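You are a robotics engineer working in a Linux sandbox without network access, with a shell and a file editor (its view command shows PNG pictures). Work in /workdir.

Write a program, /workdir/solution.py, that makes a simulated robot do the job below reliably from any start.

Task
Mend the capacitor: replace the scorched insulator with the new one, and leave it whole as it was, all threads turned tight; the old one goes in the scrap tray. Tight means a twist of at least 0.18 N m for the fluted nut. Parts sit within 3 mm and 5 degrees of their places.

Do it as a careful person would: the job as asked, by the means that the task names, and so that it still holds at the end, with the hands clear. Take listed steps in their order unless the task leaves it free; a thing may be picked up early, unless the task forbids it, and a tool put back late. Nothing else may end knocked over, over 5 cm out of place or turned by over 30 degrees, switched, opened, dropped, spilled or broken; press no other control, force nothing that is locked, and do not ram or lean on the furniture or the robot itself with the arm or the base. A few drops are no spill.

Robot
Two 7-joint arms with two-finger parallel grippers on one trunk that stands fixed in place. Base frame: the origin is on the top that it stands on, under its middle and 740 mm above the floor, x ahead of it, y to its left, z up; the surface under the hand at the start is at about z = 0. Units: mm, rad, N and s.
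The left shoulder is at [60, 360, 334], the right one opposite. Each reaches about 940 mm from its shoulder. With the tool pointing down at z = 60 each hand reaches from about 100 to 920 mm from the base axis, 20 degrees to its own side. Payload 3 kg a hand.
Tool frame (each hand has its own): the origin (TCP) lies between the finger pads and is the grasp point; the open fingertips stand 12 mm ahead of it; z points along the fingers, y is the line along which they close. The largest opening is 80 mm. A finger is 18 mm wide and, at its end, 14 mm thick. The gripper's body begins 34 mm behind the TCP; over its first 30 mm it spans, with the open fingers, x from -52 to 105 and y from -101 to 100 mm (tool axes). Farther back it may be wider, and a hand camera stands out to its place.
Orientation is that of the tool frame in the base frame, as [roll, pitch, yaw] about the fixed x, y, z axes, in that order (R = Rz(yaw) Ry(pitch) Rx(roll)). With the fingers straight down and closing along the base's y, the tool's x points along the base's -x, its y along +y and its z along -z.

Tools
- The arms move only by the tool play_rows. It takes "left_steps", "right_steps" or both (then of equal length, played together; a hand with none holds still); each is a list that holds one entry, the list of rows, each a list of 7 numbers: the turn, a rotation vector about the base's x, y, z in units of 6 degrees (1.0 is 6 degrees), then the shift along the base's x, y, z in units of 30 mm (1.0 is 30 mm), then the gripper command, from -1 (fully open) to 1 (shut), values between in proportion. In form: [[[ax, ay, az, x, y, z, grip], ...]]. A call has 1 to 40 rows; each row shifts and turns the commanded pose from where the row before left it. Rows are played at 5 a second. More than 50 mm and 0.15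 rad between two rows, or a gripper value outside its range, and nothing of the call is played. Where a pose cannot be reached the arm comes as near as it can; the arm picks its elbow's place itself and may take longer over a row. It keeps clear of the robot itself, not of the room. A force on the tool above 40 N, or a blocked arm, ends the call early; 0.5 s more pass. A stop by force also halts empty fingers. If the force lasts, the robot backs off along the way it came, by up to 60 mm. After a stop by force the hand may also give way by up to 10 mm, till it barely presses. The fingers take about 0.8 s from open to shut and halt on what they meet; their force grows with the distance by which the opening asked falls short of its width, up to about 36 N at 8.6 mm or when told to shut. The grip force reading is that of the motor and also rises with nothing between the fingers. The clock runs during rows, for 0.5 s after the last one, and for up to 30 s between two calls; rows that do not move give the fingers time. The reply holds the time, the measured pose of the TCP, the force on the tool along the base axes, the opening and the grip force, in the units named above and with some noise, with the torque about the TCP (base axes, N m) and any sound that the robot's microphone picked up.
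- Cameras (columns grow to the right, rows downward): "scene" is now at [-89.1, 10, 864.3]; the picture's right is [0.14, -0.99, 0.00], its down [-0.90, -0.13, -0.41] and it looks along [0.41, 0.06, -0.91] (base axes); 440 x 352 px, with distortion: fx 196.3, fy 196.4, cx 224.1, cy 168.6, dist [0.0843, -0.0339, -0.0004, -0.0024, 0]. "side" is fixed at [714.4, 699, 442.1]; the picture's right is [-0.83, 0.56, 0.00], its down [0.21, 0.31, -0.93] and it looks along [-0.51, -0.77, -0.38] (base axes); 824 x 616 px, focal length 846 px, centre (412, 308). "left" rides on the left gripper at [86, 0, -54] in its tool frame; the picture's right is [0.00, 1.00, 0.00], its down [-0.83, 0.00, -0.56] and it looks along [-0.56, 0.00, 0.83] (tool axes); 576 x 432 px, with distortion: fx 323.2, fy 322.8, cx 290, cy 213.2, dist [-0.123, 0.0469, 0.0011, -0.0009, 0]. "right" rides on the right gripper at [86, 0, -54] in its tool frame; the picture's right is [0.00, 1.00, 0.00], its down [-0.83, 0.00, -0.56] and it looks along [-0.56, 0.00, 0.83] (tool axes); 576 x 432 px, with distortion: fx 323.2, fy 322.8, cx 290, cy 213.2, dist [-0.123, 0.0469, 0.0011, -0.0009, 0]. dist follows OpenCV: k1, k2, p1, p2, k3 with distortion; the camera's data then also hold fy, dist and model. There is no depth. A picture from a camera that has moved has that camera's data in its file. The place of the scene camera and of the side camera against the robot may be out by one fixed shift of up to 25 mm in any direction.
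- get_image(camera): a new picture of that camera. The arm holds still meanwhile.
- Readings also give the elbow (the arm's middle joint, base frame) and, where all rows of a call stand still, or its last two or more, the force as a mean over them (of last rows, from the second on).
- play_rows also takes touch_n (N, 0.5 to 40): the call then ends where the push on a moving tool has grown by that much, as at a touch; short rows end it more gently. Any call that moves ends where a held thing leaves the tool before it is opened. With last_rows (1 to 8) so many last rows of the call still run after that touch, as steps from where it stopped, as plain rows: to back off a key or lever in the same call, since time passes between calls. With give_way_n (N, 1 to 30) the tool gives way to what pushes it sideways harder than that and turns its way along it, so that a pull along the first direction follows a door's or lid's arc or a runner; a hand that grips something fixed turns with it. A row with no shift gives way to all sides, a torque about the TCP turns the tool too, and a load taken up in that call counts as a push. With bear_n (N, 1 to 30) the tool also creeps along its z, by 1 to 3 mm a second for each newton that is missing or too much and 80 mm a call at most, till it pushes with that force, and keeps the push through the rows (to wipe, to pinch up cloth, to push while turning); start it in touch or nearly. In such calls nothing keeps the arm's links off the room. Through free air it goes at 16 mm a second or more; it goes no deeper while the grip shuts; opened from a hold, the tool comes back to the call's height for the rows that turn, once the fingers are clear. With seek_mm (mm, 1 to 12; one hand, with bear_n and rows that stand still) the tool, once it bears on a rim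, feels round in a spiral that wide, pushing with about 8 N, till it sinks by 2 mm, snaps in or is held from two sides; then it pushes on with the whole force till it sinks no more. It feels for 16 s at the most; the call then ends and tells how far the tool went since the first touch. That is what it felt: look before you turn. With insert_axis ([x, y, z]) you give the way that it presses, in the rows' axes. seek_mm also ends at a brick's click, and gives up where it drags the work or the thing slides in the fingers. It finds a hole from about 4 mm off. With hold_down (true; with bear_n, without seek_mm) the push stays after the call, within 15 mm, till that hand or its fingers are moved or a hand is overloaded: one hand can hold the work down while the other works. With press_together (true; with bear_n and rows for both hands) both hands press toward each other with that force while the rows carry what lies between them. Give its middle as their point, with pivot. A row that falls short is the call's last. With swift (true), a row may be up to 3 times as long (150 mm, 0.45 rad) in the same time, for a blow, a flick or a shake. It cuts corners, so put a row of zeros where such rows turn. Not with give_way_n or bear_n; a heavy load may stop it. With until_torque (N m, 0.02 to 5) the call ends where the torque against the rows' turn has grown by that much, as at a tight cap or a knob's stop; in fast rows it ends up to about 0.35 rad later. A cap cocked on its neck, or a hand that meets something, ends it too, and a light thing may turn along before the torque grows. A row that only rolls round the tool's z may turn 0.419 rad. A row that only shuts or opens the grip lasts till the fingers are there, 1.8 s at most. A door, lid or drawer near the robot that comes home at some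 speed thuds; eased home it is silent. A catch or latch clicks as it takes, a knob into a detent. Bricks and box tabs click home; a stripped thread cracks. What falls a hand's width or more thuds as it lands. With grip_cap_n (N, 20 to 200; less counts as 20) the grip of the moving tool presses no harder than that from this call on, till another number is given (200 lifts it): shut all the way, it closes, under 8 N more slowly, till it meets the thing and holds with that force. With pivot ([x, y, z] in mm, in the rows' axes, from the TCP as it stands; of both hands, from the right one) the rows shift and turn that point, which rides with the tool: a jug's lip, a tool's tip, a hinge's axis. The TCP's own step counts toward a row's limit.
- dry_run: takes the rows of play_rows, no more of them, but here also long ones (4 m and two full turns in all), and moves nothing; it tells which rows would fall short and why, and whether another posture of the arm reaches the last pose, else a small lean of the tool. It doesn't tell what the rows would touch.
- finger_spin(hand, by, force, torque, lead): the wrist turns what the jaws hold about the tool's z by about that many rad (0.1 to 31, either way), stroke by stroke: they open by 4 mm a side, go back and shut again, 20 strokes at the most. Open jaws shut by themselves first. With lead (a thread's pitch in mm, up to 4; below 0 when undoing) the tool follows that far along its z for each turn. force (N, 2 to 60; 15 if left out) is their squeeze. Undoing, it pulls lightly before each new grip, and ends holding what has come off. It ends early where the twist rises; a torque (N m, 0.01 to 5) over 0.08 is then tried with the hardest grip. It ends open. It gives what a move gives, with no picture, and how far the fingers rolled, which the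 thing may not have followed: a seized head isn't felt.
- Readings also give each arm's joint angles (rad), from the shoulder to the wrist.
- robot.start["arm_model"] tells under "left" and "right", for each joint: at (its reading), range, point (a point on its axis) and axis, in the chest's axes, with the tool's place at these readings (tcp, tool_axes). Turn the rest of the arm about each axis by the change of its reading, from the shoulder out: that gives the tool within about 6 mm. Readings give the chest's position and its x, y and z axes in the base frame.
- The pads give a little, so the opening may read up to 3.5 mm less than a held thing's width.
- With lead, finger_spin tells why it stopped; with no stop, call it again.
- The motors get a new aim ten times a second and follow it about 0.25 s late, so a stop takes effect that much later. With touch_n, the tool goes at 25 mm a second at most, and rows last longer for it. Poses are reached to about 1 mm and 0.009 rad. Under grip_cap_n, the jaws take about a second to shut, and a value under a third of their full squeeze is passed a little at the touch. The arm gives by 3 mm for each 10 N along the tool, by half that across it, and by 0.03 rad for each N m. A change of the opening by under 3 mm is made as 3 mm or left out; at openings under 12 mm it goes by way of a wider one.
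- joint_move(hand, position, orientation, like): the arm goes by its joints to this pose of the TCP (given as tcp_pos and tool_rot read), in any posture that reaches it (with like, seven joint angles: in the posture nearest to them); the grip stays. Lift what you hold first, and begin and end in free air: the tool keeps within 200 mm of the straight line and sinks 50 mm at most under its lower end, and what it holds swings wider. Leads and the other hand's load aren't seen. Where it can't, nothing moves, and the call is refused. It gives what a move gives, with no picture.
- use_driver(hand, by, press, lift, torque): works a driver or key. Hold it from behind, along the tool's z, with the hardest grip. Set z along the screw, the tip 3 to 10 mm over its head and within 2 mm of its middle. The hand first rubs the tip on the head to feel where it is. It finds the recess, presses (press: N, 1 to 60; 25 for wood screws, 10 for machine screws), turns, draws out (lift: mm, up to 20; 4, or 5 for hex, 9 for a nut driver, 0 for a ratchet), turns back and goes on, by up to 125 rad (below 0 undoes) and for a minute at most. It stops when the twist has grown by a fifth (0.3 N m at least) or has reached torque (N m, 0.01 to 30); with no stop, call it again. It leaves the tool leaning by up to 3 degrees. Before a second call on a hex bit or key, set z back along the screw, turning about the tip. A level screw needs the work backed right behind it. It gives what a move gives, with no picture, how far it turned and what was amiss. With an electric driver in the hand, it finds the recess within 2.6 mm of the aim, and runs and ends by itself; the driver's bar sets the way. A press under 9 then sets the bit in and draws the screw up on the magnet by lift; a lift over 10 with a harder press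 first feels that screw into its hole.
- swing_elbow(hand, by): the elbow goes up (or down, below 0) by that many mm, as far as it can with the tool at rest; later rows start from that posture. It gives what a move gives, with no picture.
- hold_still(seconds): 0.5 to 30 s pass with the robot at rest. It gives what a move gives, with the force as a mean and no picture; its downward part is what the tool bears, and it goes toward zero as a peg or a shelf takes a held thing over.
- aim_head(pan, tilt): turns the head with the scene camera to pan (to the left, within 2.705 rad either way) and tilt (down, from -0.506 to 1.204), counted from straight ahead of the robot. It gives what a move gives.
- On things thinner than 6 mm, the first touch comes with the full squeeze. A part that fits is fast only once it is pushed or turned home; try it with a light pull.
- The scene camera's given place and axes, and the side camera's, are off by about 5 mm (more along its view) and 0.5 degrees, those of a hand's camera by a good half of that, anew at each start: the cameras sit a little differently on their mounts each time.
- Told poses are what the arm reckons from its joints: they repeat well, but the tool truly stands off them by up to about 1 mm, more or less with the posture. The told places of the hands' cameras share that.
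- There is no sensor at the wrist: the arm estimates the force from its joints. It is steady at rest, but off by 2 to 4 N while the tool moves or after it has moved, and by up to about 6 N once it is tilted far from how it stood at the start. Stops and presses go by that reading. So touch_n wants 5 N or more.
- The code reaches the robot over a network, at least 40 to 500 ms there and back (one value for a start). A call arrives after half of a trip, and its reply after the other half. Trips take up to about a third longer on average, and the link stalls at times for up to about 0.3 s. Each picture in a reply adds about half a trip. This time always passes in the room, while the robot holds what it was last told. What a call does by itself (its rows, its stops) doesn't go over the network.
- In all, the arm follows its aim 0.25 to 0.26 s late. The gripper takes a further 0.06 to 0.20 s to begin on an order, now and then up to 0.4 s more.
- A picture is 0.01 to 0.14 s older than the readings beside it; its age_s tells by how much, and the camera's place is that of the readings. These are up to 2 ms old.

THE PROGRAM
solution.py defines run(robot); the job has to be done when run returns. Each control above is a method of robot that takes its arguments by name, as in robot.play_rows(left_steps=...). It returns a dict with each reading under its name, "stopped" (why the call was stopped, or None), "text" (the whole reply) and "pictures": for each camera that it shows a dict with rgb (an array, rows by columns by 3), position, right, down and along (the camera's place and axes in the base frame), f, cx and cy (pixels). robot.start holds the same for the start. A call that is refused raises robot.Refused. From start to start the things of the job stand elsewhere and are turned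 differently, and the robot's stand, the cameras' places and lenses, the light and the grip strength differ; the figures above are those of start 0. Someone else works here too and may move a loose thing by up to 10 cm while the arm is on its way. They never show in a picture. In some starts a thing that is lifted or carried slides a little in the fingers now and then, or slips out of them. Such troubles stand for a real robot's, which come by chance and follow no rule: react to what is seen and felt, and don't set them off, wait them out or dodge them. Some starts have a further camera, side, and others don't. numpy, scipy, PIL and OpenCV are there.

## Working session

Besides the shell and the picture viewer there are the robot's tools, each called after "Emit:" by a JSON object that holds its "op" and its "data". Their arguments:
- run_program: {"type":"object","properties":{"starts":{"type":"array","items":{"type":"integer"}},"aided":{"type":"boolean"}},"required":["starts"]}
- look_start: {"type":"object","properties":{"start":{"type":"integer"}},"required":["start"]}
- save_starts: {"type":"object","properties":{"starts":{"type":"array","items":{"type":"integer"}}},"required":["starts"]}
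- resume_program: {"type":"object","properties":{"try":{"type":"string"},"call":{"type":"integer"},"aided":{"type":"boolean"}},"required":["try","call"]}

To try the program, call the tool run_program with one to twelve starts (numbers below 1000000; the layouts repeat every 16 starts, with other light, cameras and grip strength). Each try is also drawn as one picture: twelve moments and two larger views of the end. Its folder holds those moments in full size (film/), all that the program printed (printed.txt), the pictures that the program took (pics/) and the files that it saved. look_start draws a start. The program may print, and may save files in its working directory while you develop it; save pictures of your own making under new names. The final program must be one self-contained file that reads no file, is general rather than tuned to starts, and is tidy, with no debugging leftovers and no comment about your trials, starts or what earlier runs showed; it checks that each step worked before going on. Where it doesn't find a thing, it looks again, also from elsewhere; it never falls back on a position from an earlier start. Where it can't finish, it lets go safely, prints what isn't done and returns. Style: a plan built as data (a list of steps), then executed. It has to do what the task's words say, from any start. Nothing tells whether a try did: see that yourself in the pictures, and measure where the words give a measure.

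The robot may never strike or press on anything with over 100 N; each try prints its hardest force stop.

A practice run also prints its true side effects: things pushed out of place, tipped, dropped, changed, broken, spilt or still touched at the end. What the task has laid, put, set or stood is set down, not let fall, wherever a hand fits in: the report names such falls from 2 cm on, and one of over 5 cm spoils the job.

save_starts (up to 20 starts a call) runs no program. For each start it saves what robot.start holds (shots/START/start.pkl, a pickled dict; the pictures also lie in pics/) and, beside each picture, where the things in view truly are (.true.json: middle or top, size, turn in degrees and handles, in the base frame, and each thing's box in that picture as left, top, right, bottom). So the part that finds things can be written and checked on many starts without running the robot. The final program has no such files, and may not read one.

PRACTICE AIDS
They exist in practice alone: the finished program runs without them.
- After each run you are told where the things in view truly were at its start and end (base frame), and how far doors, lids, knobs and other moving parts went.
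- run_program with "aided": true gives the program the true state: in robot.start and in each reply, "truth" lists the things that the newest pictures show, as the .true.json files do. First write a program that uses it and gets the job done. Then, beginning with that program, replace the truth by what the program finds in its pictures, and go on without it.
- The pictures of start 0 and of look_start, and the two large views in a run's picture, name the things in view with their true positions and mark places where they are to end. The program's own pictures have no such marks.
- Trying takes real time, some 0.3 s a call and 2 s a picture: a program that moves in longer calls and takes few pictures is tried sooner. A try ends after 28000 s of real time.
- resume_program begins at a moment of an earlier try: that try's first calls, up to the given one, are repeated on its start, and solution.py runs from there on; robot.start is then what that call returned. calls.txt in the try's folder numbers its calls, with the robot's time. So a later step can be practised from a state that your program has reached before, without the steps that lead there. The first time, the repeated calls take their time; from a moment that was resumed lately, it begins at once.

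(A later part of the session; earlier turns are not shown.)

```bash
cd /workdir; cat src/c_bench.py
```

```text
# ---------------------------------------------------------------- the bench

XS, YS = np.arange(-40.0, 800, 4), np.arange(-560.0, 640, 4)
CELLS = lattice(XS, YS).reshape(len(XS), len(YS), 2)
OUTLOOKS = ((400, 60, -0.6), (480, -40, 0.1), (330, -60, 1.5), (250, 220, 1.9))   # spot on the table, hand's yaw
UNKNOWN_HEIGHT = 30   # how high anything may stand that the program doesn't know of


def cell_values(values, points):
    i, j = (np.clip(np.rint((points[..., k] - t[0]) / 4).astype(int), 0, len(t) - 1) for k, t in enumerate((XS, YS)))
    return values[i, j]


def seen_from(pose, xy):
    """Points of the table in the frame of the pose."""
    return (xy[..., :2] - pose[:2]) @ frame(pose * TURN)[:2, :2]


def gap_to(thing, xy):
    """How far these points of the table lie outside the thing's footprint; below 0 inside it."""
    return (np.abs(seen_from(thing.pose, xy)) - np.array([thing.kind.length, thing.kind.width]) / 2).max(-1)


def relief(pose, kind, solids, margin):
    """A map of how high the solids of a thing at this pose stand, each widened by the margin."""
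    heights = np.full(CELLS.shape[:2], -np.inf)
    near = np.abs(CELLS - pose[:2]).max(-1) < 0.6 * kind.length + 2 * margin + 30
    local = seen_from(pose, CELLS[near])
    tops = np.max([solid.heights(local, margin) for solid in bodies(solids)], 0)
    heights[near] = pose[2] + tops + local @ frame(pose)[2, :2]
    return heights


def footprint(kind, margin=0.0):
    return lattice(*(ticks(-size / 2 - margin, size / 2 + margin, 12) for size in (kind.length, kind.width)))


def wound_ways(pose, step):
    """The pose, turned about its own z by all whole steps that the wrist could follow."""
    turns = step * np.arange(-math.ceil(8 / step), math.ceil(8 / step) + 1)
    return compose(pose + (wrap(pose[3]) - pose[3]) * TURN, pose_at(yaw=turns))


class Bench:
    """What is where, how to see it, and how to get about among it. The right arm does all the work."""

    def __init__(self, robot):
        self.robot = robot
        self.arm, self.idle_arm = Arm(robot, "right"), Arm(robot, "left")
        self.arm.pillars = pillars_about(self.idle_arm.shoulder[:2])
        self.leaflet = Thing("leaflet", LEAFLET)
        self.capacitor = Thing("capacitor", CHASSIS)
        self.tray = Thing("scrap tray", TRAY)
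        self.things = {thing.name: thing for thing in (
            self.leaflet, self.capacitor, self.tray,
            Thing("new insulator", NEW_INSULATOR, seat=(0, 48)),
            Thing("scorched insulator", OLD_INSULATOR, seat=(0, 48), mounted=True),
            Thing("terminal plate", TERMINAL_PLATE, seat=(0, 53), mounted=True),
            Thing("clamp bridge", BRIDGE, seat=(0, 59), mounted=True),
            Thing("first nut", NUT, seat=(STUDS[0], 69), mounted=True),
            Thing("second nut", NUT, seat=(STUDS[1], 69), mounted=True))}
        self.bare = None   # a map of the bare table
        self.twist = 0.0   # turns the hand a little for each new go, so that it sees things from elsewhere

    # what is where

    def mounted(self):
        return [thing for thing in self.things.values() if thing.mounted]

    def standing(self):
        """The things that are known to lie about by themselves."""
        return [thing for thing in self.things.values()
                if thing.pose is not None and not thing.mounted and thing is not self.arm.load]

    def seat_of(self, part, chassis=None):
        return compose(self.capacitor.pose if chassis is None else chassis, pose_at(part.seat[0], 0, part.seat[1]))

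    def pose_of(self, thing):
        return self.seat_of(thing) + thing.lift * UP if thing.mounted else thing.pose

    def shape(self, thing):
        solids = list(thing.kind.solids)
        for part in self.mounted() if thing is self.capacitor else ():
            z = part.seat[1] + part.lift
            solids += [replace(solid, x=solid.x + part.seat[0], bottom=solid.bottom + z, top=solid.top + z)
                       for solid in bodies(part.kind.solids)]
        return solids

    def levels(self, thing, xy, reach):
        """The heights at which the thing could lie within reach of xy."""
        levels = [REST_HEIGHT, 0.0] if thing.kind is NEW_INSULATOR else [0.0]
        for other, level in ((self.tray, TRAY_FLOOR), (self.capacitor, BASE_TOP)):
            if thing.seat and other.pose is not None and gap_to(other, xy) < reach:
                levels.append(level)
        return levels

    def resting_pose(self, thing):
        """The thing's pose at the height of what it lies on, if that is known."""
        pose = self.pose_of(thing)
        level = min(self.levels(thing, pose, 0), key=lambda z: abs(z - pose[2]))
        near_enough = 2.5 if thing.fell else 6 + 2 * self.arm.doubt
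        return at_height(pose, level) if abs(level - pose[2]) < near_enough else pose

    def heights(self, margin, without=()):
        """A map of how high the things stand, each widened by the margin."""
        heights = np.full(CELLS.shape[:2], -np.inf)
        for thing in self.standing():
            if thing not in without:
                heights = np.maximum(heights, relief(thing.pose, thing.kind, self.shape(thing), margin))
        return heights

    def floor(self, places, points, margin, without=(), ground=-6.0):
        """For each place the height under which these points of the hand, or the forearm, would meet something."""
        points = np.concatenate([spread_out(places, points), spread_out(self.arm.flanges(places), FOREARM)], -2)
        heights = np.maximum(self.heights(margin, without), ground)
        return places[..., 2] + (cell_values(heights, points) - points[..., 2]).max(-1)

    def safe_level(self, places):
        """For each place the height at which the hand and its load pass well over everything."""
        return self.floor(places, self.arm.underside(), 15, ground=UNKNOWN_HEIGHT) + 15

    def awkwardness(self, places, points, without=(), rise=100.0):
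        """A cost for how near the hand comes to the robot and to things at these places; infinite where it can't go."""
        clearance = self.arm.clearance(places, rise)
        costs = np.where(clearance > 3, 1.5 * np.maximum(25 - clearance, 0), np.inf)
        for margin, cost in ((3, np.inf), (8, 60), (16, 20)):
            able = np.flatnonzero(np.isfinite(costs))
            costs[able[self.floor(places[able], points, margin, without) > places[able, 2] + 1.5]] += cost
        return costs

    # getting about

    def route(self, goal, *then):
        """A path over everything to above the goal that the arm can follow, and on to the places then; or None."""
        arm, ways = self.arm, self.arm.ways_to(goal)
        levels, apart = self.safe_level(ways), distance(ways[:, :, None], ways[:, None])
        ways[..., 2] = np.maximum(ways[..., 2], (levels[:, None] - np.maximum(apart - 100, 0)).max(-1))
        end = at_height(goal, max(goal[2], levels[0, -1]))
        ways = np.array([[(arm.goal + way[0]) / 2, *way, end] for way in ways])
        costs = ways[..., 2].mean(1) + 2 * np.arange(len(ways)) + np.maximum(8 - arm.clearance(ways), 0).sum(1)
        for way in ways[[*costs.argsort()[:3], -1]]:
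            trial = [way[0], *way[1:-2:2], *way[-2:], *then]
            if arm.rows_in_reach(trial) == len(trial):
                return way[1:]
        return None

    def rise(self, z):
        """Go straight up to z, feeling the way out from among things."""
        arm = self.arm
        clear = min(z, self.floor(arm.goal, arm.underside(), 3, ground=17) + 3)
        if clear > arm.goal[2] + 1 and arm.feel(clear, force=12) and arm.feel(clear, pace=2, force=12):
            raise Setback("the hand was held back on its way up")
        if z > arm.goal[2] + 1:
            arm.follow(at_height(arm.goal, z), pace=20)

    def come_clear(self):
        self.rise(self.safe_level(self.arm.goal))

    def travel(self, goal):
        """Go over everything to the goal, or as near above it as things allow."""
        arm, path = self.arm, self.route(goal)
        if path is None:
            raise Setback("the hand has no way past the rest of the robot")
        self.rise(path[0, 2])
        arm.follow(*path)
        if arm.goal[2] > self.floor(arm.goal, arm.underside(), 30, ground=0) + 35:
            arm.straighten()

    def choose(self, places, costs, purpose):
        """The cheapest of the places that the arm can get to."""
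        costs = costs + 4 * np.abs(places[:, 3] - self.arm.goal[3])
        for _ in range(6):
            if not np.isfinite(costs).any():
                break
            best = places[costs.argmin()]
            if self.route(best + 30 * UP, best) is not None:
                return best
            costs[mismatch(places, best) < 22] = np.inf
        raise Setback(f"the hand has no way to {purpose}")

    # seeing

    def look_at(self, spot, z, yaw, ahead=25.0, aside=0.0):
        """Take a picture with the spot about that far ahead of the hand and to either side of it."""
        arm = self.arm
        x, y, yaws = lattice(ahead + np.arange(-30, 121, 15), np.arange(-165, 166, 15),
                             yaw + np.arange(-40, 41) * math.pi / 16).T
        places = compose(pose_at(*spot[:2], z, yaws), pose_at(-x, -y))
        costs = (np.abs(x - ahead) + 1.5 * np.abs(np.abs(y) - aside) + 70 * np.abs(wrap(yaws - yaw))
                 + 0.05 * distance(places, arm.goal) + np.where(arm.clearance(places) > 12, 0, np.inf))
        places, costs = places[costs.argsort()[:4000]], np.sort(costs)[:4000]
        self.travel(self.choose(places, costs + 3 * np.maximum(self.safe_level(places) - z, 0), "look from"))
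        return arm.look()

    def hidden_by(self, view, things):
        """The view with these things in the way."""
        return view.screened_by([(inverse(view.hand) @ frame(self.pose_of(thing)), bodies(self.shape(thing)))
                                 for thing in things])

    def seen_past(self, view, thing):
        """The view with all that may hide the thing: fingers, load, leaflet and capacitor."""
        if self.arm.load:
            view = view.screened_by([(frame(self.arm.hold), bodies(self.arm.load.kind.solids))])
        return self.hidden_by(view, [other for other in (self.leaflet, self.capacitor)
                                     if other is not thing and other in self.standing()])

    def believable(self, thing, pose):
        """Whether the thing would lie on something at this pose, and not where the leaflet or its twin is."""
        if thing is not self.leaflet and self.leaflet.pose is not None and gap_to(self.leaflet, pose) < 8:
            return False
        twins = [self.pose_of(other) for other in self.standing() + self.mounted()
                 if other is not thing and other.kind.solids == thing.kind.solids and self.capacitor.pose is not None]
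        borne = np.abs(np.subtract(self.levels(thing, pose, 0), pose[2])).min() < 6 + 2 * self.arm.doubt
        return (borne or thing.fell) and all(mismatch(pose * [1, 1, 1, 0, 0, 0], twin * [1, 1, 1, 0, 0, 0]) > 12
                                             for twin in twins)

    def candidates(self, thing, views, reach):
        """Fits (support, pose) of the thing in the views: where it was, else round about there."""
        last, kind, solids, spread = thing.pose, thing.kind, self.shape(thing), leeway(thing.kind, self.arm.doubt)
        starts = []
        if last is not None and not thing.lost:
            support, pose = fit(views, solids, on_table, last, spread)
            if support > kind.sure + 0.1:
                yield support, pose
            starts = [last + pose_at(*shift) for shift in kind.grain * lattice((-1, 0, 1), (-1, 0, 1))]
        middle = last * LEVEL if last is not None and reach < 300 else pose_at(350, 50, 0, -math.pi / 2)
        for level in self.levels(thing, middle, reach):
            starts += [pose for pose in likely_poses(views, kind, at_height(middle, level), reach, 6)
                       if self.believable(thing, pose) and has_hue(views, kind, pose)]
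        yield from best_fits(views, solids, on_table, starts, spread)

    def recognise(self, thing, views, reach=130.0):
        """Look for the thing in the views, within reach of where it was last. Returns whether it was found."""
        kind, last, views = thing.kind, thing.pose, [self.seen_past(view, thing) for view in views]
        for support, pose in self.candidates(thing, views, reach):
            as_known = last is not None and not thing.lost and distance(pose, last) < 15
            if (support > kind.sure * (0.6 if self.arm.doubt > 2 and len(views) > 1 else 1.0)
                    and self.believable(thing, pose) and (as_known or has_hue(views, kind, pose))):
                if last is not None and kind.period:
                    pose = compose(pose, kind.period * round((last[3] - pose[3]) / kind.period) * TURN)
                thing.pose, thing.lost = pose, False
                if thing is self.capacitor and self.arm.doubt < 2:
                    self.pinpoint_studs(views)
                return True
        return False

    def pinpoint_studs(self, views):
        """Refine the capacitor's pose from its chassis alone, as the parts have some play on the studs."""
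        views = [self.hidden_by(view, self.mounted()) for view in views]
        support, pose = fit(views, CHASSIS.solids, on_table, self.capacitor.pose, pose_at(1, 1, 0.5, 0.01), (3, 2, 2))
        if support > 0.45:
            self.capacitor.pose = pose

    def survey(self, *things):
        """Look over the whole table, each time from a little elsewhere, for the things and for bare table."""
        outlooks = sorted(OUTLOOKS, key=lambda outlook: outlook[2], reverse=bool(self.arm.goal[3] > 0.8))
        views = [self.look_at((x, y), 400, yaw + self.twist, ahead=110) for x, y, yaw in outlooks]
        missing = [thing.name for thing in things if not self.recognise(thing, views, reach=420)]
        if missing:
            raise Setback("not found: " + ", ".join(missing))
        beside = [spread_out(thing.pose, thing.kind.border[:, :2] + 30 * thing.kind.border[:, 2:4])
                  for thing in self.standing() if thing is not self.leaflet]
        borne = np.vstack([spread_out(thing.pose, footprint(thing.kind, 40)) for thing in self.standing()]
                          + [self.idle_arm.shoulder[:2] + 60, self.arm.shoulder[:2] - 60])
        amid = ((CELLS > borne.min(0)) & (CELLS < borne.max(0))).all(-1)
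        self.bare = amid & bare_table([self.seen_past(view, None) for view in views], XS, YS, np.vstack(beside))

    def hunt(self, thing):
        """Look for a thing that isn't where it was: from higher up, from other sides, then all over."""
        aside, yaw = 120.0 if self.arm.load else 0.0, self.arm.goal[3] + self.twist
        for turn in (0.0, 2.1, -2.1):
            if self.recognise(thing, [self.look_at(thing.pose, 260, yaw + turn, ahead=50, aside=aside)], reach=200):
                return
        self.survey(thing)

    def track_down(self, part):
        """Find a part that has fallen: back on the studs, or anywhere else."""
        yaw = self.arm.goal[3] + self.twist
        views = [self.look_at(part.pose, 220, yaw + turn, ahead=45) for turn in (0.0, 2.1, -2.1)]
        if distance(part.pose, self.capacitor.pose) < 150 and self.recognise(self.capacitor, views):
            seat, past = self.seat_of(part), [self.seen_past(view, part) for view in views]
            starts = [seat + lift * UP for lift in ((0, 4, 8, 12) if part.kind is NUT else (0,))]
            support, pose = best_fits(past, part.kind.solids, on_table, starts, pose_at(1, 1, 2, 0.01))[0]
            if support > part.kind.sure and distance(pose, seat) < 3 and has_hue(past, part.kind, pose):
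                part.mounted, part.lost, part.lift = True, False, max(pose[2] - seat[2], 0.0) * (part.kind is NUT)
                return
        if not self.recognise(part, views, reach=170):
            self.survey(part)

    def sight(self, thing, view):
        """Update the thing's pose from the view. Returns whether it was about where it was thought to be."""
        before = thing.pose
        if not self.recognise(thing, [view]):
            self.hunt(thing)
            return False
        return mismatch(at_height(thing.pose, before[2]), before) < 22

    def calibrate(self, thing):
        """Find how the hand's camera truly sits, from pictures of one thing from all sides."""
        arm, views, poses, first_yaw = self.arm, [], [], self.arm.goal[3] + self.twist
        for z, turn in ((260, 0.0), (180, 1.5), (150, 3.0), (180, -1.5), (140, 0.0)):
            view = self.look_at(thing.pose, z, first_yaw + turn, ahead=35)
            if self.sight(thing, view):
                views.append(self.seen_past(view, thing))
                poses.append(thing.pose)
            elif poses and distance(thing.pose, poses[-1]) > 25:
                views, poses = [], []
        if len(views) < 4:
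            raise Setback(f"too few good pictures of the {thing.name} to calibrate the camera")
        equations = [np.hstack([-np.eye(3)[:, :2], view.hand[:3, :3]]) for view in views] + [0.05 * np.eye(5)[2:]]
        sides = [-pose[:3] for pose in poses] + [np.zeros(3)]
        x, y, *shift = np.linalg.lstsq(np.vstack(equations), np.concatenate(sides), rcond=None)[0]
        support, found = fit(views, self.shape(thing),
                             lambda p, view: inverse(view.hand @ frame(p[6:]) @ arm.mount) @ frame(p[:6]),
                             np.append(pose_at(x, y, 0, poses[-1][3]), pose_at(*shift)),
                             np.append(pose_at(3, 3, 0, 0.03), pose_at(3, 3, 3, 0.006, 0.006, 0.006)), (6, 4, 3, 2, 2))
        if support < 0.65:
            raise Setback("the pictures for the camera's calibration do not agree")
        arm.mount, arm.doubt, thing.pose = frame(found[6:]) @ arm.mount, 1.0, found[:6]

    def check_hold(self, view):
        """Measure how the load sits in the fingers. Returns whether the picture shows that clearly."""
        arm, kind = self.arm, self.arm.load.kind
        spread = pose_at(3, 0.7, 2, 0.02, 0.04) if kind.period else pose_at(0.1, 0.7, 3, 0, 0.01)
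        support, hold = fit([view], kind.solids, in_hand, arm.hold, spread)
        if support < 0.7:
            slides = (lattice(ticks(-18, 18, 3), (-6, -3, 0, 3), (-0.2, -0.1, -0.05, 0, 0.05, 0.1, 0.2)) if kind.period
                      else lattice(ticks(-4, 4, 2), ticks(-8, 4, 2), [0]))
            starts = [arm.hold + pose_at(x, 0, z, 0, pitch) for x, z, pitch in slides]
            support, hold = max((support, hold), best_fits([view], kind.solids, in_hand, starts, spread)[0],
                                key=lambda found: found[0])
        if support > kind.sure:
            arm.hold = hold
        return support > kind.sure

    def in_place(self, part, view):
        """Whether the view shows the part on its seat."""
        seat = self.seat_of(part)
        view = self.hidden_by(view, [other for other in self.mounted() if other.seat[1] > part.seat[1]])
        support, pose = fit([view], part.kind.solids, on_table, seat, pose_at(1, 1, 0, 0.01))
        return support > 0.4 and mismatch(pose, seat) < 3.2
```

```bash
cd /workdir; cat src/d_handling.py
```

```text
# ---------------------------------------------------------------- handling

LEANS = (0.0, -0.2, 0.25, 0.5)   # how the hand may lean about the line along which its jaws close


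class Handling(Bench):
    """Picking parts up, setting them down and turning nuts."""

    # picking up

    def grasps(self, thing):
        """The places at which the hand could take the thing, and how awkward each is."""
        grip, pose = thing.kind.grip, self.resting_pose(thing)
        free = thing.seat and not thing.mounted
        slide, lean = lattice(ticks(-grip.play, grip.play, 5), LEANS if free else [0]).T
        height = grip.height - grip.spare * (pose[2] > BASE_TOP and not thing.fell) + tip_depth(lean) - tip_depth(0)
        ways = wound_ways(pose, math.pi if grip.play else 0.05)
        places = compose(ways[:, None], pose_at(slide, 0, height, 0, lean)).reshape(-1, 6)
        costs = np.tile(3 * np.abs(slide) + 60 * (lean != 0) + 200 * np.abs(lean), len(ways))
        own = (thing, self.capacitor) if thing.mounted else (thing,)
        return places, costs + self.awkwardness(places, hand_underside(grip.opening), own)

    def home_in(self, thing, grasp):
        """Come down over the grasp, correcting it from pictures. Returns it, or None if the thing has moved."""
        arm, offset = self.arm, relative(self.resting_pose(thing), grasp)
        self.come_clear()
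        arm.set_jaws(thing.kind.grip.opening)
        self.travel(grasp + 95 * UP)
        for above in (95, 40):
            if arm.goal[2] > grasp[2] + above + 1:
                arm.follow(at_height(grasp, arm.goal[2]))
                if arm.feel(grasp[2] + above) and arm.feel(grasp[2] + above, pace=2):
                    raise Setback(f"the hand met something above the {thing.name}")
            if not self.sight(self.capacitor if thing.mounted else thing, arm.look()):
                return None
            grasp = compose(self.resting_pose(thing), offset)
        return grasp

    def approach(self, thing, grasps=None):
        """Bring the open fingers round the thing."""
        arm, grasps = self.arm, grasps or self.grasps
        for _ in range(5):
            if not np.isfinite(grasps(thing)[1]).any():
                self.hunt(self.capacitor if thing.mounted else thing)
            grasp = self.home_in(thing, self.choose(*grasps(thing), f"grip the {thing.name}"))
            if grasp is not None:
                arm.settle(grasp + 40 * UP)
                arm.feel(grasp[2] + 6)
                for _ in range(2):
                    if not arm.feel(grasp[2], pace=2) or arm.goal[2] < grasp[2] + 2:
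                        return
                raise Setback(f"the fingers met something on their way round the {thing.name}")
        raise Setback(f"the {thing.name} was not where the pictures had shown it")

    def pick(self, part):
        self.approach(part)
        self.arm.shut_on(part)
        self.lift_off(part)

    def lift_off(self, part):
        """Lift the gripped part clear of the studs or of what it lay on."""
        arm, was_mounted, low = self.arm, part.mounted, self.arm.goal[2]
        part.pose = self.resting_pose(part)
        arm.take_up(part)
        clear = low + (self.capacitor.pose[2] + STUD_TOP + 10 - part.pose[2] if was_mounted else 25)
        if arm.feel(clear, pace=4, force=12):
            arm.feel(arm.goal[2] - 3, pace=2)
            if arm.feel(clear, pace=2, force=14):
                arm.feel(low, pace=2)
                arm.let_go()
                part.mounted = was_mounted
                raise Setback(f"the {part.name} would not come away")
        part.lift = 0.0

    def sits_well(self):
        """Whether the load is held level and by its middle."""
        clear = self.check_hold(self.arm.look())
        x, _, z, _, pitch, _ = self.arm.hold
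        return clear and abs(x) < (18 if self.arm.load.kind.period else 4) and abs(pitch) < 0.07 and -19.5 < z < -3

    def fetch(self, part):
        """Get the part into the hand, level and by its middle, if need be by way of the table."""
        for _ in range(4):
            if not self.arm.load:
                self.pick(part)
            if self.sits_well():
                return
            self.lay_aside(part)
        raise Setback(f"the {part.name} would not sit well in the fingers")

    # setting down

    def berths(self, part):
        """The poses on bare table at which the hand can lay and take the part, and how awkward each is."""
        def jaws(kind):
            return Box(22, kind.grip.opening + 28, 0, 1)

        kind, free = part.kind, self.bare & np.isinf(self.heights(6, [part]))
        for other in self.things.values():
            if other is not part and other.berth is not None:
                free &= np.isinf(relief(other.berth, other.kind, [*other.kind.solids, jaws(other.kind)], 4))
        room = cv2.distanceTransform(free.astype(np.uint8), cv2.DIST_L2, 5) * 4
        x, y = CELLS[::3, ::3][room[::3, ::3] > kind.width / 2 + 6].T
        yaws = self.arm.azimuth(pose_at(x, y)) + np.arange(-4, 12)[:, None] * math.pi / 8
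        poses = pose_at(x, y, 0, yaws).reshape(-1, 6)
        needed = np.vstack([footprint(kind), lattice((-11, 11), np.array([-0.5, 0.5]) * jaws(kind).width)])
        elbow_room = cell_values(room, spread_out(poses, needed)).min(-1)
        poses, elbow_room = poses[elbow_room > 5], elbow_room[elbow_room > 5]
        clearance = self.arm.clearance(poses + kind.grip.height * UP, rise=110)
        costs = (0.15 * distance(poses, self.capacitor.pose) + 3 * np.abs(poses[:, 3] - self.capacitor.pose[3])
                 + 2 * np.maximum(24 - elbow_room, 0) + 0.6 * np.maximum(80 - clearance, 0)
                 + 0.6 * np.maximum(150 - gap_to(self.leaflet, poses), 0))
        poses, costs = poses[costs.argsort()[:1500]], np.sort(costs)[:1500]
        return poses, costs + self.awkwardness(poses + kind.grip.height * UP, hand_underside(kind.grip.opening), [part])

    def set_down(self, place, gap=14.0):
        """Lower the load at the place till it touches, and let go. Returns False if it met something else."""
        arm, part, level = self.arm, self.arm.load, compose(place, self.arm.hold)[2]
        self.travel(place + 30 * UP)
        if not -6 < arm.touch_down(max(place[2], level + tip_depth(place[4]))) < 5:
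            return False
        arm.let_go(gap)
        part.pose[2] = level
        self.rise(arm.goal[2] + 40)
        return True

    def lay_aside(self, part):
        """Set the held part down on bare table, where the hand can take it again."""
        arm = self.arm
        for _ in range(4):
            poses, costs = self.berths(part)
            places = arm.places_for(poses + math.pi * round(arm.hold[3] / math.pi) * TURN)
            place = self.choose(places, costs + self.awkwardness(places, arm.underside()), f"lay the {part.name} aside")
            if self.set_down(place):
                part.berth = part.pose
                return
            self.bare &= distance(CELLS, place) > part.kind.length / 2 + 30
        raise Setback(f"the {part.name} met something wherever it was to be laid")

    def sight_past_load(self, thing):
        """Look at the thing from beside it, so that the load doesn't hide it."""
        arm = self.arm
        for _ in range(4):
            ways = arm.places_for(wound_ways(thing.pose, math.pi))
            yaw = ways[(np.abs(ways[:, 3] - arm.goal[3]) + 10 * (arm.clearance(ways) < 3)).argmin(), 3]
            if self.sight(thing, self.look_at(thing.pose, 150, yaw, aside=105)):
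                return
        raise Setback(f"the {thing.name} was not where the pictures had shown it")

    def lower_onto_studs(self, part):
        """Thread the held part onto the studs and lower it as far as it goes. Returns its height over its seat."""
        arm, is_nut = self.arm, part.kind is NUT
        self.sight_past_load(self.capacitor)
        seats = wound_ways(self.seat_of(part), 0.05 if is_nut else math.pi)
        places = arm.places_for(seats)
        costs = 12 * np.abs(wrap(seats[:, 3] - self.capacitor.pose[3])) * (not is_nut)
        costs += self.awkwardness(places, arm.underside(), [self.capacitor], rise=60)
        turn = compose(self.choose(places, costs, f"put the {part.name} on"), arm.hold)[3] - self.capacitor.pose[3]

        def over_seat(height):
            return arm.places_for(self.seat_of(part) + height * UP + turn * TURN)

        studs = STUD_TOP - part.seat[1]
        self.travel(over_seat(studs + 15))
        view = arm.look()
        if not self.check_hold(view):
            raise Setback(f"the {part.name} has shifted in the fingers")
        if is_nut and not self.sight(self.capacitor, view):
            raise Setback("the capacitor has moved")
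        arm.settle(over_seat(studs + 7))
        if arm.feel(over_seat(studs - 8)[2], pace=1.5, force=6.5):
            arm.seek()
        if arm.place[2] > over_seat(studs - 5)[2]:
            raise Setback(f"the {part.name} did not find the studs")
        height = THREAD_LENGTH + 1 if is_nut else 0.0
        return height + arm.touch_down(over_seat(height)[2])

    # nuts

    def sweeps(self, nut, chassis=None, margin=0.0):
        """The unbroken runs of places through which the hand can roll on the nut."""
        places = wound_ways(self.seat_of(nut, chassis) + NUT.grip.height * UP, 0.05)
        able = self.arm.clearance(places, rise=10) > margin
        able &= self.floor(places, hand_underside(NUT.grip.opening), 10, [self.capacitor]) < places[:, 2]
        return [places[first:last] for first, last in np.flatnonzero(np.diff([0, *able, 0])).reshape(-1, 2)]

    def turning_grasps(self, nut):
        """Like the grasps, but the more awkward the less the hand can roll from there."""
        places, costs = self.grasps(nut)
        span = np.zeros(len(places))
        for run in self.sweeps(nut):
            span[(places[:, 3] > run[0, 3] - 0.01) & (places[:, 3] < run[-1, 3] + 0.01)] = np.ptp(run[:, 3])
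        return places, costs + 100 / (span + 0.1)

    def stroke_range(self, nut):
        """With the fingers round the nut: the least and the most yaw that the hand can roll to."""
        arm, ends = self.arm, []
        run = min(self.sweeps(nut), key=lambda run: np.abs(run[:, 3] - arm.goal[3]).min(), default=[arm.goal])
        for end in (run[0][3], run[-1][3]):
            way = np.linspace(arm.goal, pose_at(*arm.goal[:3], end), 38)
            ends.append(way[max(arm.rows_in_reach(way) - 1, 0), 3])
        low, high = ends[0] + 0.1, ends[1] - 0.1
        if high - low < 0.4:
            raise Setback(f"the hand has no room to turn the {nut.name}")
        return low, min(high, low + 4.4)

    def measure_lift(self, nut):
        """With the open fingers round the nut: see how far above its seat it stands."""
        view, capacitor = self.arm.look(), self.capacitor
        support, pose = fit([view], self.shape(capacitor), on_table, capacitor.pose, pose_at(2, 2, 0.5, 0.02))
        if support < 0.35 or distance(pose, capacitor.pose) > 5:
            raise Setback("the capacitor has moved")
        capacitor.pose = pose
        self.pinpoint_studs([view])
        seat = self.seat_of(nut)
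        view = view.screened_by([(inverse(view.hand) @ frame(seat), [Peg(2.9, 0, STUD_TOP - nut.seat[1])])])
        starts = [seat + lift * UP for lift in (nut.lift, 0, 2, 4, 6, 8)]
        support, pose = best_fits([view], NUT.solids, on_table, starts, pose_at(0.05, 0.05, 2))[0]
        if support < 0.35:
            raise Setback(f"the {nut.name} is not to be seen between the fingers")
        nut.lift = float(np.clip(pose[2] - seat[2], 0, THREAD_LENGTH + 1))

    def reach_round(self, nut, yaw):
        """Roll the open fingers about the nut to the yaw, and centre them on it."""
        self.arm.roll(yaw)
        self.arm.settle(pose_at(*self.pose_of(nut)[:3], yaw) + NUT.grip.height * UP, within=0.8)

    def stroke(self, nut, start, end, press=0.0):
        """Grip the nut at the yaw start and turn it to end, following its thread."""
        arm = self.arm
        self.reach_round(nut, start)
        arm.shut_on(nut)
        lift = float(np.clip(nut.lift + (end - start) * PITCH / (2 * math.pi), 0, THREAD_LENGTH + 0.5))
        if press:
            arm.play([arm.goal - press * UP])
        arm.roll(end, np.clip(lift - nut.lift, -0.2 * abs(end - start), 0.2 * abs(end - start)))
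        nut.lift = lift

    def unscrew(self, nut):
        """Turn the nut off its stud and lift it away."""
        arm = self.arm
        self.approach(nut, self.turning_grasps)
        low, high = self.stroke_range(nut)
        self.measure_lift(nut)
        unseen = 0.0
        for _ in range(math.ceil(20 * math.pi / (high - low))):
            self.stroke(nut, low, high)
            if nut.lift > THREAD_LENGTH - 1:
                place, z = arm.goal, arm.place[2]
                if not arm.feel(place[2] + 6, pace=1, force=6.5) and arm.place[2] > z + 4:
                    nut.lift += arm.place[2] - z
                    return self.lift_off(nut)
                arm.play(paced([arm.goal, place], 2, 1))
            arm.set_jaws(NUT.grip.opening - 2)
            unseen += high - low
            if unseen > 8:
                unseen = 0.0
                self.measure_lift(nut)
        raise Setback(f"the {nut.name} did not come off its stud")

    def run_down(self, nut, low, high):
        """With the fingers round the nut: turn it down its thread till it is nearly home."""
        for _ in range(12):
            self.measure_lift(nut)
            if nut.lift < 0.8:
                return
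            turn = min((nut.lift - 0.4) / PITCH * 2 * math.pi, 2 * 4.4)
            strokes = math.ceil(turn / (high - low) - 0.01)
            for _ in range(strokes):
                self.stroke(nut, high, high - turn / strokes, press=1.0 if nut.lift > THREAD_LENGTH - 1.5 else 0.0)
                self.arm.set_jaws(NUT.grip.opening - 2)
        raise Setback(f"the {nut.name} did not run down its thread")
```

```bash
cd /workdir; cat src/e_job.py; cat build.py; cat dev/harness.py; cat dev/t10.py
```

```text
# ---------------------------------------------------------------- the steps

class Job(Handling):
    """The steps of the plan. Each can be begun again after a setback, from whatever state that left."""

    home = None   # where the capacitor stood, if it had to be shifted

    def get_ready(self):
        """Raise both hands and park the left one."""
        for arm in (self.arm, self.idle_arm):
            arm.follow(at_height(arm.goal * LEVEL, max(arm.goal[2], 380)))
        spot = arm.shoulder[:2] + PARKING_RADIUS * heading(PARKING_AZIMUTH)
        arm.follow(*arm.curve(arm.goal, pose_at(*spot, PARKING_HEIGHT, PARKING_AZIMUTH)))

    def elbow_room(self, chassis):
        """How far the hand could roll on either nut of a capacitor at this pose, if it can handle the plates there."""
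        costs = self.awkwardness(wound_ways(chassis + 60 * UP, math.pi), hand_underside(80), [self.capacitor])
        return min(max((np.ptp(run[:, 3]) for run in self.sweeps(nut, chassis, margin=12)), default=0)
                   for nut in self.things.values() if nut.kind is NUT) if costs.min() < 30 else 0.0

    def shift_capacitor(self, pose):
        """Lift the whole capacitor just off the table by its post, and set it down at the pose."""
        def grasps_for_both_ends(capacitor):
            places, costs = self.grasps(capacitor)
            there = compose(pose + math.pi * round((capacitor.pose[3] - pose[3]) / math.pi) * TURN,
                            relative(capacitor.pose, places))
            return places, costs + self.awkwardness(there, hand_underside(CHASSIS.grip.opening), [capacitor], rise=50)

        arm, capacitor = self.arm, self.capacitor
        self.approach(capacitor, grasps_for_both_ends)
        arm.shut_on(capacitor)
        arm.take_up(capacitor)
        start, goal = arm.goal, at_height(arm.places_for(pose) * LEVEL, arm.goal[2])
        goal[3] = start[3] + wrap(goal[3] - start[3], math.pi)
        arm.play(paced([start, start + 10 * UP, goal + 10 * UP], 3, 0.02))
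        arm.play(paced([arm.goal, goal], 1.5, 1))
        arm.let_go()
        self.come_clear()
        if not self.sight(capacitor, arm.look()):
            raise Setback("the capacitor is not where it was set down")

    def work_site(self):
        """The nearest pose on free table that leaves the hand enough room to work on the capacitor."""
        here = self.capacitor.pose
        free = self.bare | np.isfinite(relief(here, CHASSIS, CHASSIS.solids, 25))
        free &= np.isinf(self.heights(12, [self.capacitor]))
        shifts = sorted(lattice(ticks(-156, 156, 12), ticks(-156, 156, 12)), key=np.linalg.norm)
        sites = [here + pose_at(*shift) for shift in shifts if np.linalg.norm(shift) < 160 and cell_values(
            free, spread_out(np.linspace(here, here + pose_at(*shift), 4), footprint(CHASSIS, 4))).all()]
        for enough in (4.4, 2.2, 1.0):
            for site in [here, *sites]:
                if self.elbow_room(site) > (enough / 2 + 0.5 if site is here else enough):
                    return site
        raise Setback("there is no room to work on the capacitor")

    def make_room(self, capacitor):
        """Shift the capacitor a little, if it stands too near the robot for the hand."""
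        site = self.work_site()
        if distance(site, capacitor.pose) > 1:
            self.home = capacitor.pose if self.home is None else self.home
            self.shift_capacitor(site)
            if distance(site, capacitor.pose) > 10:
                raise Setback("the capacitor did not get to where it was to stand")
        ways = wound_ways(capacitor.pose + 60 * UP, math.pi)
        costs = self.awkwardness(ways, hand_underside(80), [capacitor])
        capacitor.pose[3] = ways[(costs + 10 * np.abs(ways[:, 3] - self.arm.azimuth(ways) - 0.8)).argmin(), 3]

    def keep_room_for(self, *parts):
        """Choose a berth on the table for each of the parts that will need one, in this order."""
        for part in parts:
            if part.mounted or self.grasps(part)[1].min() > 45:
                poses, costs = self.berths(part)
                part.berth = poses[costs.argmin()] if np.isfinite(costs).any() else None
                if part.berth is None and part.mounted:
                    self.survey()
                    raise Setback(f"there is no room for the {part.name} on the table")

    def take_off(self, part):
        """Take the part off the capacitor and lay it aside."""
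        if part.mounted and part.kind is NUT and not part.fell:
            self.unscrew(part)
        elif not self.arm.load:
            self.pick(part)
        self.check_hold(self.arm.look())
        self.lay_aside(part)

    def lies_in_tray(self, part):
        return gap_to(self.tray, spread_out(part.pose, footprint(part.kind))).max() < 0 and part.pose[2] < 12

    def scrap(self, part):
        """Take the part off the capacitor and lay it in the scrap tray."""
        arm = self.arm
        if part.mounted or arm.load or not self.lies_in_tray(part):
            self.fetch(part)
            self.sight_past_load(self.tray)
            ways, slides = wound_ways(at_height(self.tray.pose, TRAY_FLOOR), math.pi), ticks(-22, 22, 4)
            places = arm.places_for(compose(ways[:, None], pose_at(slides)).reshape(-1, 6))
            costs = np.tile(np.abs(slides), len(ways)) + self.awkwardness(places, arm.underside(), [self.tray])
            if not self.set_down(self.choose(places, costs, "get into the scrap tray"), gap=7):
                raise Setback(f"the {part.name} met something on its way into the tray")
        self.sight(self.tray, self.look_at(self.tray.pose, 180, arm.goal[3] + self.twist))
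        self.sight(part, arm.look())
        if not self.lies_in_tray(part):
            raise Setback(f"the {part.name} is not to be seen in the tray")

    def put_on(self, part):
        """Put the part on the studs."""
        arm, is_nut = self.arm, part.kind is NUT
        if not part.mounted or part.fell:
            self.fetch(part)
            height = self.lower_onto_studs(part)
            if not -3 < height < (THREAD_LENGTH + 5 if is_nut else 4):
                raise Setback(f"the {part.name} came to rest {height:.1f} mm above its seat")
            arm.let_go()
            part.mounted, part.lift, part.berth = True, min(height, THREAD_LENGTH + 1) if is_nut else 0.0, None
        if not is_nut:
            self.rise(150)
            view = arm.look()
            if not self.sight(self.capacitor, view):
                raise Setback("the capacitor has moved")
            if not self.in_place(part, view):
                part.mounted, part.lost, part.fell = False, True, True
                raise Setback(f"the {part.name} is not to be seen on its seat")

    def screw_tight(self, nut):
        """Run the nut down and turn it till the twist rises, give it a firm turn more, and try the twist again."""
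        arm, firm = self.arm, False
        self.approach(nut, self.turning_grasps)
        low, high = self.stroke_range(nut)
        self.run_down(nut, low, high)
        for torque in (0.3,) * 7 + (0.25,) * 3 + (0.21,) * 3:
            self.reach_round(nut, high)
            rolled = arm.spin(min(high - low, 2.0), torque)
            self.measure_lift(nut)
            tight = rolled is not None and nut.lift < 0.9
            if tight and firm and rolled < 0.4:
                nut.lift = 0.0
                return
            firm = tight
            if firm:
                self.stroke(nut, high, high - 0.4)
                arm.set_jaws(NUT.grip.opening)
        raise Setback(f"the {nut.name} did not come tight")

    def put_back(self, capacitor):
        """Set the capacitor where it stood, if it was shifted."""
        if self.home is not None:
            self.shift_capacitor(self.home)
            if distance(capacitor.pose, self.home) > 15:
                raise Setback("the capacitor is not back where it stood")

    def inspect(self, capacitor):
        """See that every part sits in its place."""
        view = self.look_at(capacitor.pose, 170, capacitor.pose[3], ahead=35)
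        if not self.sight(capacitor, view):
            raise Setback("the capacitor has moved")
        astray = [part.name for part in self.mounted() if not self.in_place(part, view)]
        if astray:
            raise Setback("not seen in its place: " + ", ".join(astray))

    def withdraw(self):
        self.travel(at_height(self.arm.in_the_open(self.arm.goal * LEVEL), 330))

    def recover(self):
        """After a setback: open empty fingers, come up out of the things, and find what has fallen."""
        arm = self.arm
        self.twist = wrap(self.twist + 0.31, 0.8)
        if arm.load is self.capacitor:
            arm.feel(CHASSIS.grip.height, pace=1.5, force=25)
            arm.let_go()
        if not arm.load and arm.opening < arm.width - 5:
            arm.set_jaws(arm.width + 12)
        self.come_clear()
        for thing in self.things.values():
            if thing.lost:
                (self.hunt if thing is self.capacitor else self.track_down)(thing)

    def put_down(self):
        """Lay the load aside; where there is no room for that, set it on whatever is under the hand."""
        if self.arm.load:
            try:
                self.lay_aside(self.arm.load)
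            finally:
                if self.arm.load:
                    self.arm.touch_down(-self.arm.hold[2])
                    self.arm.let_go()

    def give_up(self):
        """Put down what is held, and leave the hands clear."""
        for ending in (self.recover, self.put_down, self.withdraw):
            try:
                ending()
            except (Setback, self.robot.Refused) as trouble:
                print(f"While letting go: {trouble}")


PLAN = [
    (Job.get_ready,),
    (Job.survey, "leaflet", "capacitor"),
    (Job.calibrate, "capacitor"),
    (Job.survey, "leaflet", "capacitor", "scrap tray", "new insulator"),
    (Job.make_room, "capacitor"),
    (Job.keep_room_for, "terminal plate", "clamp bridge", "new insulator", "first nut", "second nut"),
    (Job.take_off, "first nut"),
    (Job.take_off, "second nut"),
    (Job.take_off, "clamp bridge"),
    (Job.take_off, "terminal plate"),
    (Job.scrap, "scorched insulator"),
    (Job.put_on, "new insulator"),
    (Job.put_on, "terminal plate"),
    (Job.put_on, "clamp bridge"),
    (Job.put_on, "first nut"),
    (Job.screw_tight, "first nut"),
    (Job.put_on, "second nut"),
    (Job.screw_tight, "second nut"),
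    (Job.put_back, "capacitor"),
    (Job.inspect, "capacitor"),
    (Job.withdraw,),
]
GOES = 6


def title(step):
    return " ".join([step[0].__name__.replace("_", " "), ", ".join(step[1:])]).strip()


def carry_out(job, step):
    """Have up to GOES goes at a step. Returns whether it worked."""
    action, *names = step
    for go in range(GOES):
        try:
            if go:
                job.recover()
            action(job, *(job.things[name] for name in names))
            return True
        except (Setback, job.robot.Refused) as trouble:
            print(f"{title(step)}: {trouble}")
    return False


def run(robot):
    job = Job(robot)
    for number, step in enumerate(PLAN):
        if not carry_out(job, step):
            job.give_up()
            print("Not done: " + "; ".join(title(left) for left in PLAN[number:]))
            return
    print("The capacitor is mended and the scorched insulator lies in the scrap tray.")
"""build.py [dev [NAME=value ...]]: joins src/*.py into solution.py; dev appends the logging harness."""
import sys,glob
s="\n\n".join(open(f).read() for f in sorted(glob.glob('/workdir/src/[a-z]_*.py')))
if sys.argv[1:2]==['dev']:
    s+="\n"+"\n".join(sys.argv[2:])+"\n"+"".join("_EXP_SRC=%r\n"%open(eval(a[5:])).read() for a in sys.argv[2:] if a.startswith("_EXP="))+open('/workdir/dev/harness.py').read()
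open('/workdir/solution.py','w').write(s); compile(s,'solution.py','exec'); print(len(s.split('\n')),'lines')


# ================================================================ DEV HARNESS (never in the final build)
import pickle as _pk, time as _tm, traceback as _tb, os as _os, glob as _gl
_REPLAY = globals().get("_REPLAY")      # (folder, number of calls)
_STOP = globals().get("_STOP")
_EXP = globals().get("_EXP")            # file that takes over when the replay ends
class _Takeover(BaseException): pass
_real_run = run
_L = []
_state = dict(clock=0.0, depth=0, truth={}, n=0, log=None, pics=0)

def _log(*a):
    line = "%4d %6.1f %s%s" % (_state["n"], _state["clock"], " " * _state["depth"], " ".join(str(x) for x in a))
    _state["log"].write(line + "\n"); _state["log"].flush()

def _r(x, d=1):
    if isinstance(x, Thing): return x.name
    if isinstance(x, View): return "view"
    if isinstance(x, Arm): return x.side
    if isinstance(x, np.ndarray):
        if x.ndim > 1 or x.size > 12: return "arr%s" % (x.shape,)
        if len(x) == 6 and abs(x[4:]).max() < 0.0005: x = x[:4]
        return "[" + " ".join(("%.1f" if i < 3 else "%.3f") % v for i, v in enumerate(x)) + "]"
    if isinstance(x, (float, np.floating)): return "%.2f" % x
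    if isinstance(x, (list, tuple)): return "(" + ",".join(_r(v) for v in x[:5]) + ")"
    return str(x)

class _Spy:
    def __init__(s, robot, old=None):
        s._r, s._old, s.Refused = robot, old or [], robot.Refused
        s.start = s._old[0] if s._old else robot.start
        s._f = open("calls.pkl", "wb"); s._dump(s.start); s._old = s._old[1:]
    def _dump(s, x):
        _pk.dump(x, s._f); s._f.flush()
    def __getattr__(s, name):
        def call(**k):
            if s._old:
                nm, kk, r = s._old.pop(0)
                if nm != name: raise RuntimeError("replay diverged: %s / %s" % (nm, name))
                if name == "play_rows":
                    key = [q for q in k if q.endswith("_steps")][0]
                    a, b = np.array(k[key]), np.array(kk.get(key, [[[0]]]))
                    if a.shape != b.shape or np.abs(a - b).max() > 0.02: _log("REPLAY DIFFERS", a.shape, b.shape)
                if isinstance(r, dict):
                    r = dict(r); r["pictures"] = {c: dict(p, rgb=cv2.imdecode(p["rgb"], 1)) for c, p in r.get("pictures", {}).items()}
            else:
                if _EXP and not _state.get("taken"): _state["taken"] = 1; raise _Takeover
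                try: r = getattr(s._r, name)(**k)
                except s._r.Refused as e: r = str(e)
            _state["n"] += 1
            if isinstance(r, str):
                s._dump((name, k, r)); _log("REFUSED", name, r); raise s.Refused(r)
            s._dump((name, k, dict(r, pictures={c: dict(p, rgb=cv2.imencode(".jpg", p["rgb"], [cv2.IMWRITE_JPEG_QUALITY, 100, cv2.IMWRITE_JPEG_SAMPLING_FACTOR, cv2.IMWRITE_JPEG_SAMPLING_FACTOR_444])[1] if _state["n"] > 900 else cv2.imencode(".png", p["rgb"], [cv2.IMWRITE_PNG_COMPRESSION, 6])[1]) for c, p in (r.get("pictures") or {}).items()})))
            _state["clock"] = r.get("clock", _state["clock"])
            if name == "get_image":
                _state["truth"] = r.get("truth") or []; _log("PIC", k["camera"]); _watch()
            if name == "dry_run" and "fall short" in r["text"]: _log("dry:", r["text"].replace("\n", " / ")[:230])
            if name in ("finger_spin", "joint_move") or r.get("stopped") and "as much as" not in r["text"]:
                _log(name.upper(), {q: v for q, v in k.items() if "steps" not in q}, [l for l in r["text"].split("\n") if not l.startswith(("left_", "right_", "chest", "head", "clock"))], r.get("right_tcp_pos"), r.get("right_width"), r.get("right_joint angles"))
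            elif name == "play_rows":
                odd = [l for l in r["text"].split("\n") if not l.startswith(("left_", "right_", "chest", "head", "clock", "stops so far", "right joints", "left joints")) and "as much as" not in l]
                if odd: _log("NOTE", odd)
            return r
        return call

def _watch():
    """Log true changes of things that the program doesn't expect."""
    seen, job = _state.setdefault("seen", {}), _state.get("job")
    for t in _state["truth"]:
        if "centre" not in t or t["name"] in ("stand-off", "lower plate"): continue
        c = np.array(t["centre"], float)
        mine = [q for q in job.things.values() if _TRUE.get(q.name, q.name) == t["name"]]
        known = [job.arm.load_pose() if q is job.arm.load else job.pose_of(q) for q in mine if (job.capacitor.pose if q.mounted else q.pose) is not None]
        off = min([np.linalg.norm(k[:2] - c[:2]) for k in known], default=None)
        old = seen.setdefault(t["name"], [])
        new = bool(old) and min(np.linalg.norm(c - o) for o in old[-4:]) > 8
        if (new and off is not None and off > 12) or ((t.get("tilt") or 0) > 8 and new): _log("UNEXPECTED", t["name"], t["centre"], "yaw", t.get("yaw"), "tilt", t.get("tilt"), "was", old[-1])
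        if new or not old: old.append(c)
    lost = [q for q in job.things.values() if q.lost]
    for q in lost: _log("LOST TRUTH", q.name, [(t["centre"], t.get("yaw"), t.get("tilt")) for t in _state["truth"] if t["name"] == _TRUE.get(q.name, q.name)])

_TRUE = {"capacitor": "capacitor chassis", "first nut": "fluted nut", "second nut": "fluted nut"}
def _truth(thing, near):
    c = [t for t in _state["truth"] if t["name"] == _TRUE.get(thing.name, thing.name) and "centre" in t]
    if not c or near is None: return ""
    t = min(c, key=lambda t: np.linalg.norm(np.array(t["centre"][:2]) - near[:2]))
    return "TRUE d=%s dz=%.0f dyaw=%.0f tilt=%s" % (np.round(near[:2] - t["centre"][:2], 1), near[2] + thing.kind.height / 2 - t["centre"][2], math.degrees(wrap(near[3] - math.radians(t["yaw"]), math.pi)) if thing.kind.period else 0, t.get("tilt"))

def _trace(cls, name, after=None, enter=True):
    f = getattr(cls, name)
    def g(self, *a, **k):
        head = "%s(%s)" % (name, ",".join([_r(x) for x in a] + ["%s=%s" % (q, _r(v)) for q, v in k.items()]))
        if enter: _log(head); _state["depth"] += 1
        try: r = f(self, *a, **k)
        except Setback as e:
            if not hasattr(e, "seen"): e.seen = 1; _log("SETBACK", e)
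            raise
        finally: _state["depth"] -= enter
        if after: _log("" if enter else head, "->", _r(r), after(self, *a))
        return r
    g.__name__ = name
    setattr(cls, name, g)

_fit0 = fit
def fit(views, solids, to_camera, start, spread, spans=(6, 3, 2, 2)):
    r = _fit0(views, solids, to_camera, start, spread, spans)
    if len(spans) > 1: _L.append(r)
    return r
def _best():
    r = sorted(_L, key=lambda f: -f[0]); _L.clear()
    keep = []
    for s, x in r:
        if all(np.linalg.norm(x[:3] - y[:3]) > 1.5 for _, y in keep): keep.append((s, x))
    return " ".join("%.2f%s" % (s, _r(x)) for s, x in keep[:2])

for _n in "survey hunt track_down approach lift_off fetch lay_aside set_down sight_past_load unscrew recover shift_capacitor run_down".split():
    _trace(Job, _n)
_trace(Job, "calibrate", lambda s, t: _best() + " " + "cam " + _r(s.arm.mount[:3, 3]) + _truth(t, t.pose))
_trace(Job, "recognise", lambda s, t, *a: _best() + " " + _truth(t, t.pose), False)
_trace(Job, "check_hold", lambda s, *a: _best() + " hold " + _r(s.arm.hold) + " " + _truth(s.arm.load, s.arm.load_pose()), False)
_trace(Job, "in_place", lambda s, t, *a: _best() + " seat " + _r(s.seat_of(t)) + _truth(t, s.seat_of(t)), False)
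_trace(Job, "measure_lift", lambda s, t: _best() + " lift %.2f " % t.lift + _truth(t, s.pose_of(t)), False)
_trace(Job, "lower_onto_studs", lambda s, t: "")
_trace(Job, "stroke_range", lambda s, t: "", False)
_trace(Job, "stroke", lambda s, t, *a: "z %.1f w %.1f e %s F %s" % (s.arm.place[2], s.arm.width, _r(s.arm.place - s.arm.goal), s.arm.reading[s.arm.side + "_ft_force"]), False)
_trace(Job, "travel", lambda s, *a: "at %s q %s" % (_r(s.arm.place), np.round(s.arm.reading[s.arm.side + "_joint angles"], 2).tolist()), False)
_trace(Arm, "feel", lambda s, *a: "at %s F %s" % (_r(s.place), s.reading[s.side + "_ft_force"]), False)
_trace(Arm, "touch_down", lambda s, *a: "", False)
_trace(Arm, "seek", lambda s, *a: "at %s" % _r(s.place), False)
_trace(Job, "work_site", lambda s, *a: "", False)
_trace(Job, "choose", lambda s, p, c, *a: "cheapest %.0f" % c.min(), False)
_trace(Job, "keep_room_for", lambda s, *a: " ".join(_r(p.berth) for p in a), False)
_trace(Arm, "settle", lambda s, *a: "e %s trim %s" % (_r(s.place - s.goal), _r(s.trim)), False)
_trace(Arm, "take_up", lambda s, *a: "hold %s w %.1f f %s" % (_r(s.hold), s.width, s.reading[s.side + "_finger_force"]), False)
PLAN = [(getattr(Job, st[0].__name__), *st[1:]) for st in PLAN]

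_carry0 = carry_out
def carry_out(job, step):
    _state["depth"] = 0; _log("=====", title(step), "real %.0f cpu %.0f" % (_tm.time() - _state["t0"], _tm.process_time()))
    _state["job"] = job
    if _STOP and title(step) == _STOP: raise SystemExit
    return _carry0(job, step)

def _load_calls(folder, n=10 ** 9):
    out = []
    with open(folder + "/calls.pkl", "rb") as f:
        try:
            while len(out) <= n: out.append(_pk.load(f))
        except EOFError: pass
    return out

def run(robot):
    _state["log"], _state["t0"] = open("log.txt", "w"), _tm.time()
    try:
        try: _real_run(_Spy(robot, _load_calls(*_REPLAY) if _REPLAY else None))
        except _Takeover:
            _state["depth"] = 0; exec(_EXP_SRC, dict(globals(), job=_state["job"]))
    except SystemExit:
        print("stopped early")
    except Exception:
        _log(_tb.format_exc()); print(_tb.format_exc()[-900:])
    _log("END real %.0f" % (_tm.time() - _state["t0"]))
    print("calls", _state["n"], "clock %.0f" % _state["clock"], "real %.0f" % (_tm.time() - _state["t0"]))
"""Replays the recorded surveys of old runs against the current sources."""
exec(open('/workdir/dev/off.py').read()); exec(open('/workdir/dev/truth.py').read())
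import time,os
np.set_printoptions(suppress=True,linewidth=200,precision=2)
class Fake:
    class Refused(Exception): pass
    def __init__(s,start): s.start=start
    def dry_run(s,**k): return dict(text='')
def err(job,T):
    return ' '.join('%s %.1f/%.1f/%.0f'%(n[:3],distance(t.pose,T[n]),t.pose[2]-T[n][2],math.degrees(wrap(t.pose[3]-T[n][3],math.pi))) for n,t in job.things.items() if t.pose is not None and n in T)
def surveys(run,jobs=None):
    calls=load(run,75); s=int(run.split('start')[1])%16; T=true_poses(s)
    log=open(f'/workdir/runs/{run}/log.txt').read()
    m=re.search(r'\n *(\d+) .*-> None [\d.]+\[([^\]]*)\].* cam ',log); ncal=int(m.group(1)) if m else 999; corr=[float(v) for v in m.group(2).split()][-6:] if m else None
    ns=[n for n in range(1,len(calls)) if calls[n][0]=='get_image' and mkview(calls,n,np.zeros(6)).hand[2,3]>390]
    out=[]
    for i in range(0,len(ns)-3,4):
        g=ns[i:i+4]; late=g[0]>ncal
        job=Job(Fake(calls[0])); views=[mkview(calls,n,corr if late else np.zeros(6)) for n in g]
        job.arm.doubt=1.0 if late else 8.0
        job.look_at=lambda *a,it=iter(views),**k: next(it); t0=time.time()
        try: job.survey(*[job.things[n] for n in ('leaflet','capacitor','scrap tray','new insulator')[:4 if late else 2]]); r='ok'
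        except Setback as e: r=str(e)
        out.append('%s %s %s | %s %.0fs'%(run,g[0],r,err(job,T),time.time()-t0))
        if late and r=='ok': pickle.dump(dict(bare=job.bare,start=calls[0],poses={n:t.pose for n,t in job.things.items()}),open(f'/workdir/dev/bench{s}.pkl','wb'))
    return out
if __name__=='__main__':
    from multiprocessing import Pool
    runs=sys.argv[1:] or [p.split('/')[-2] for p in sorted(glob.glob('/workdir/runs/01[6-9]*/calls.pkl')) if '017' not in p]
    with Pool(2) as P:
        for o in P.imap(surveys,runs): print('\n'.join(o),flush=True)
```

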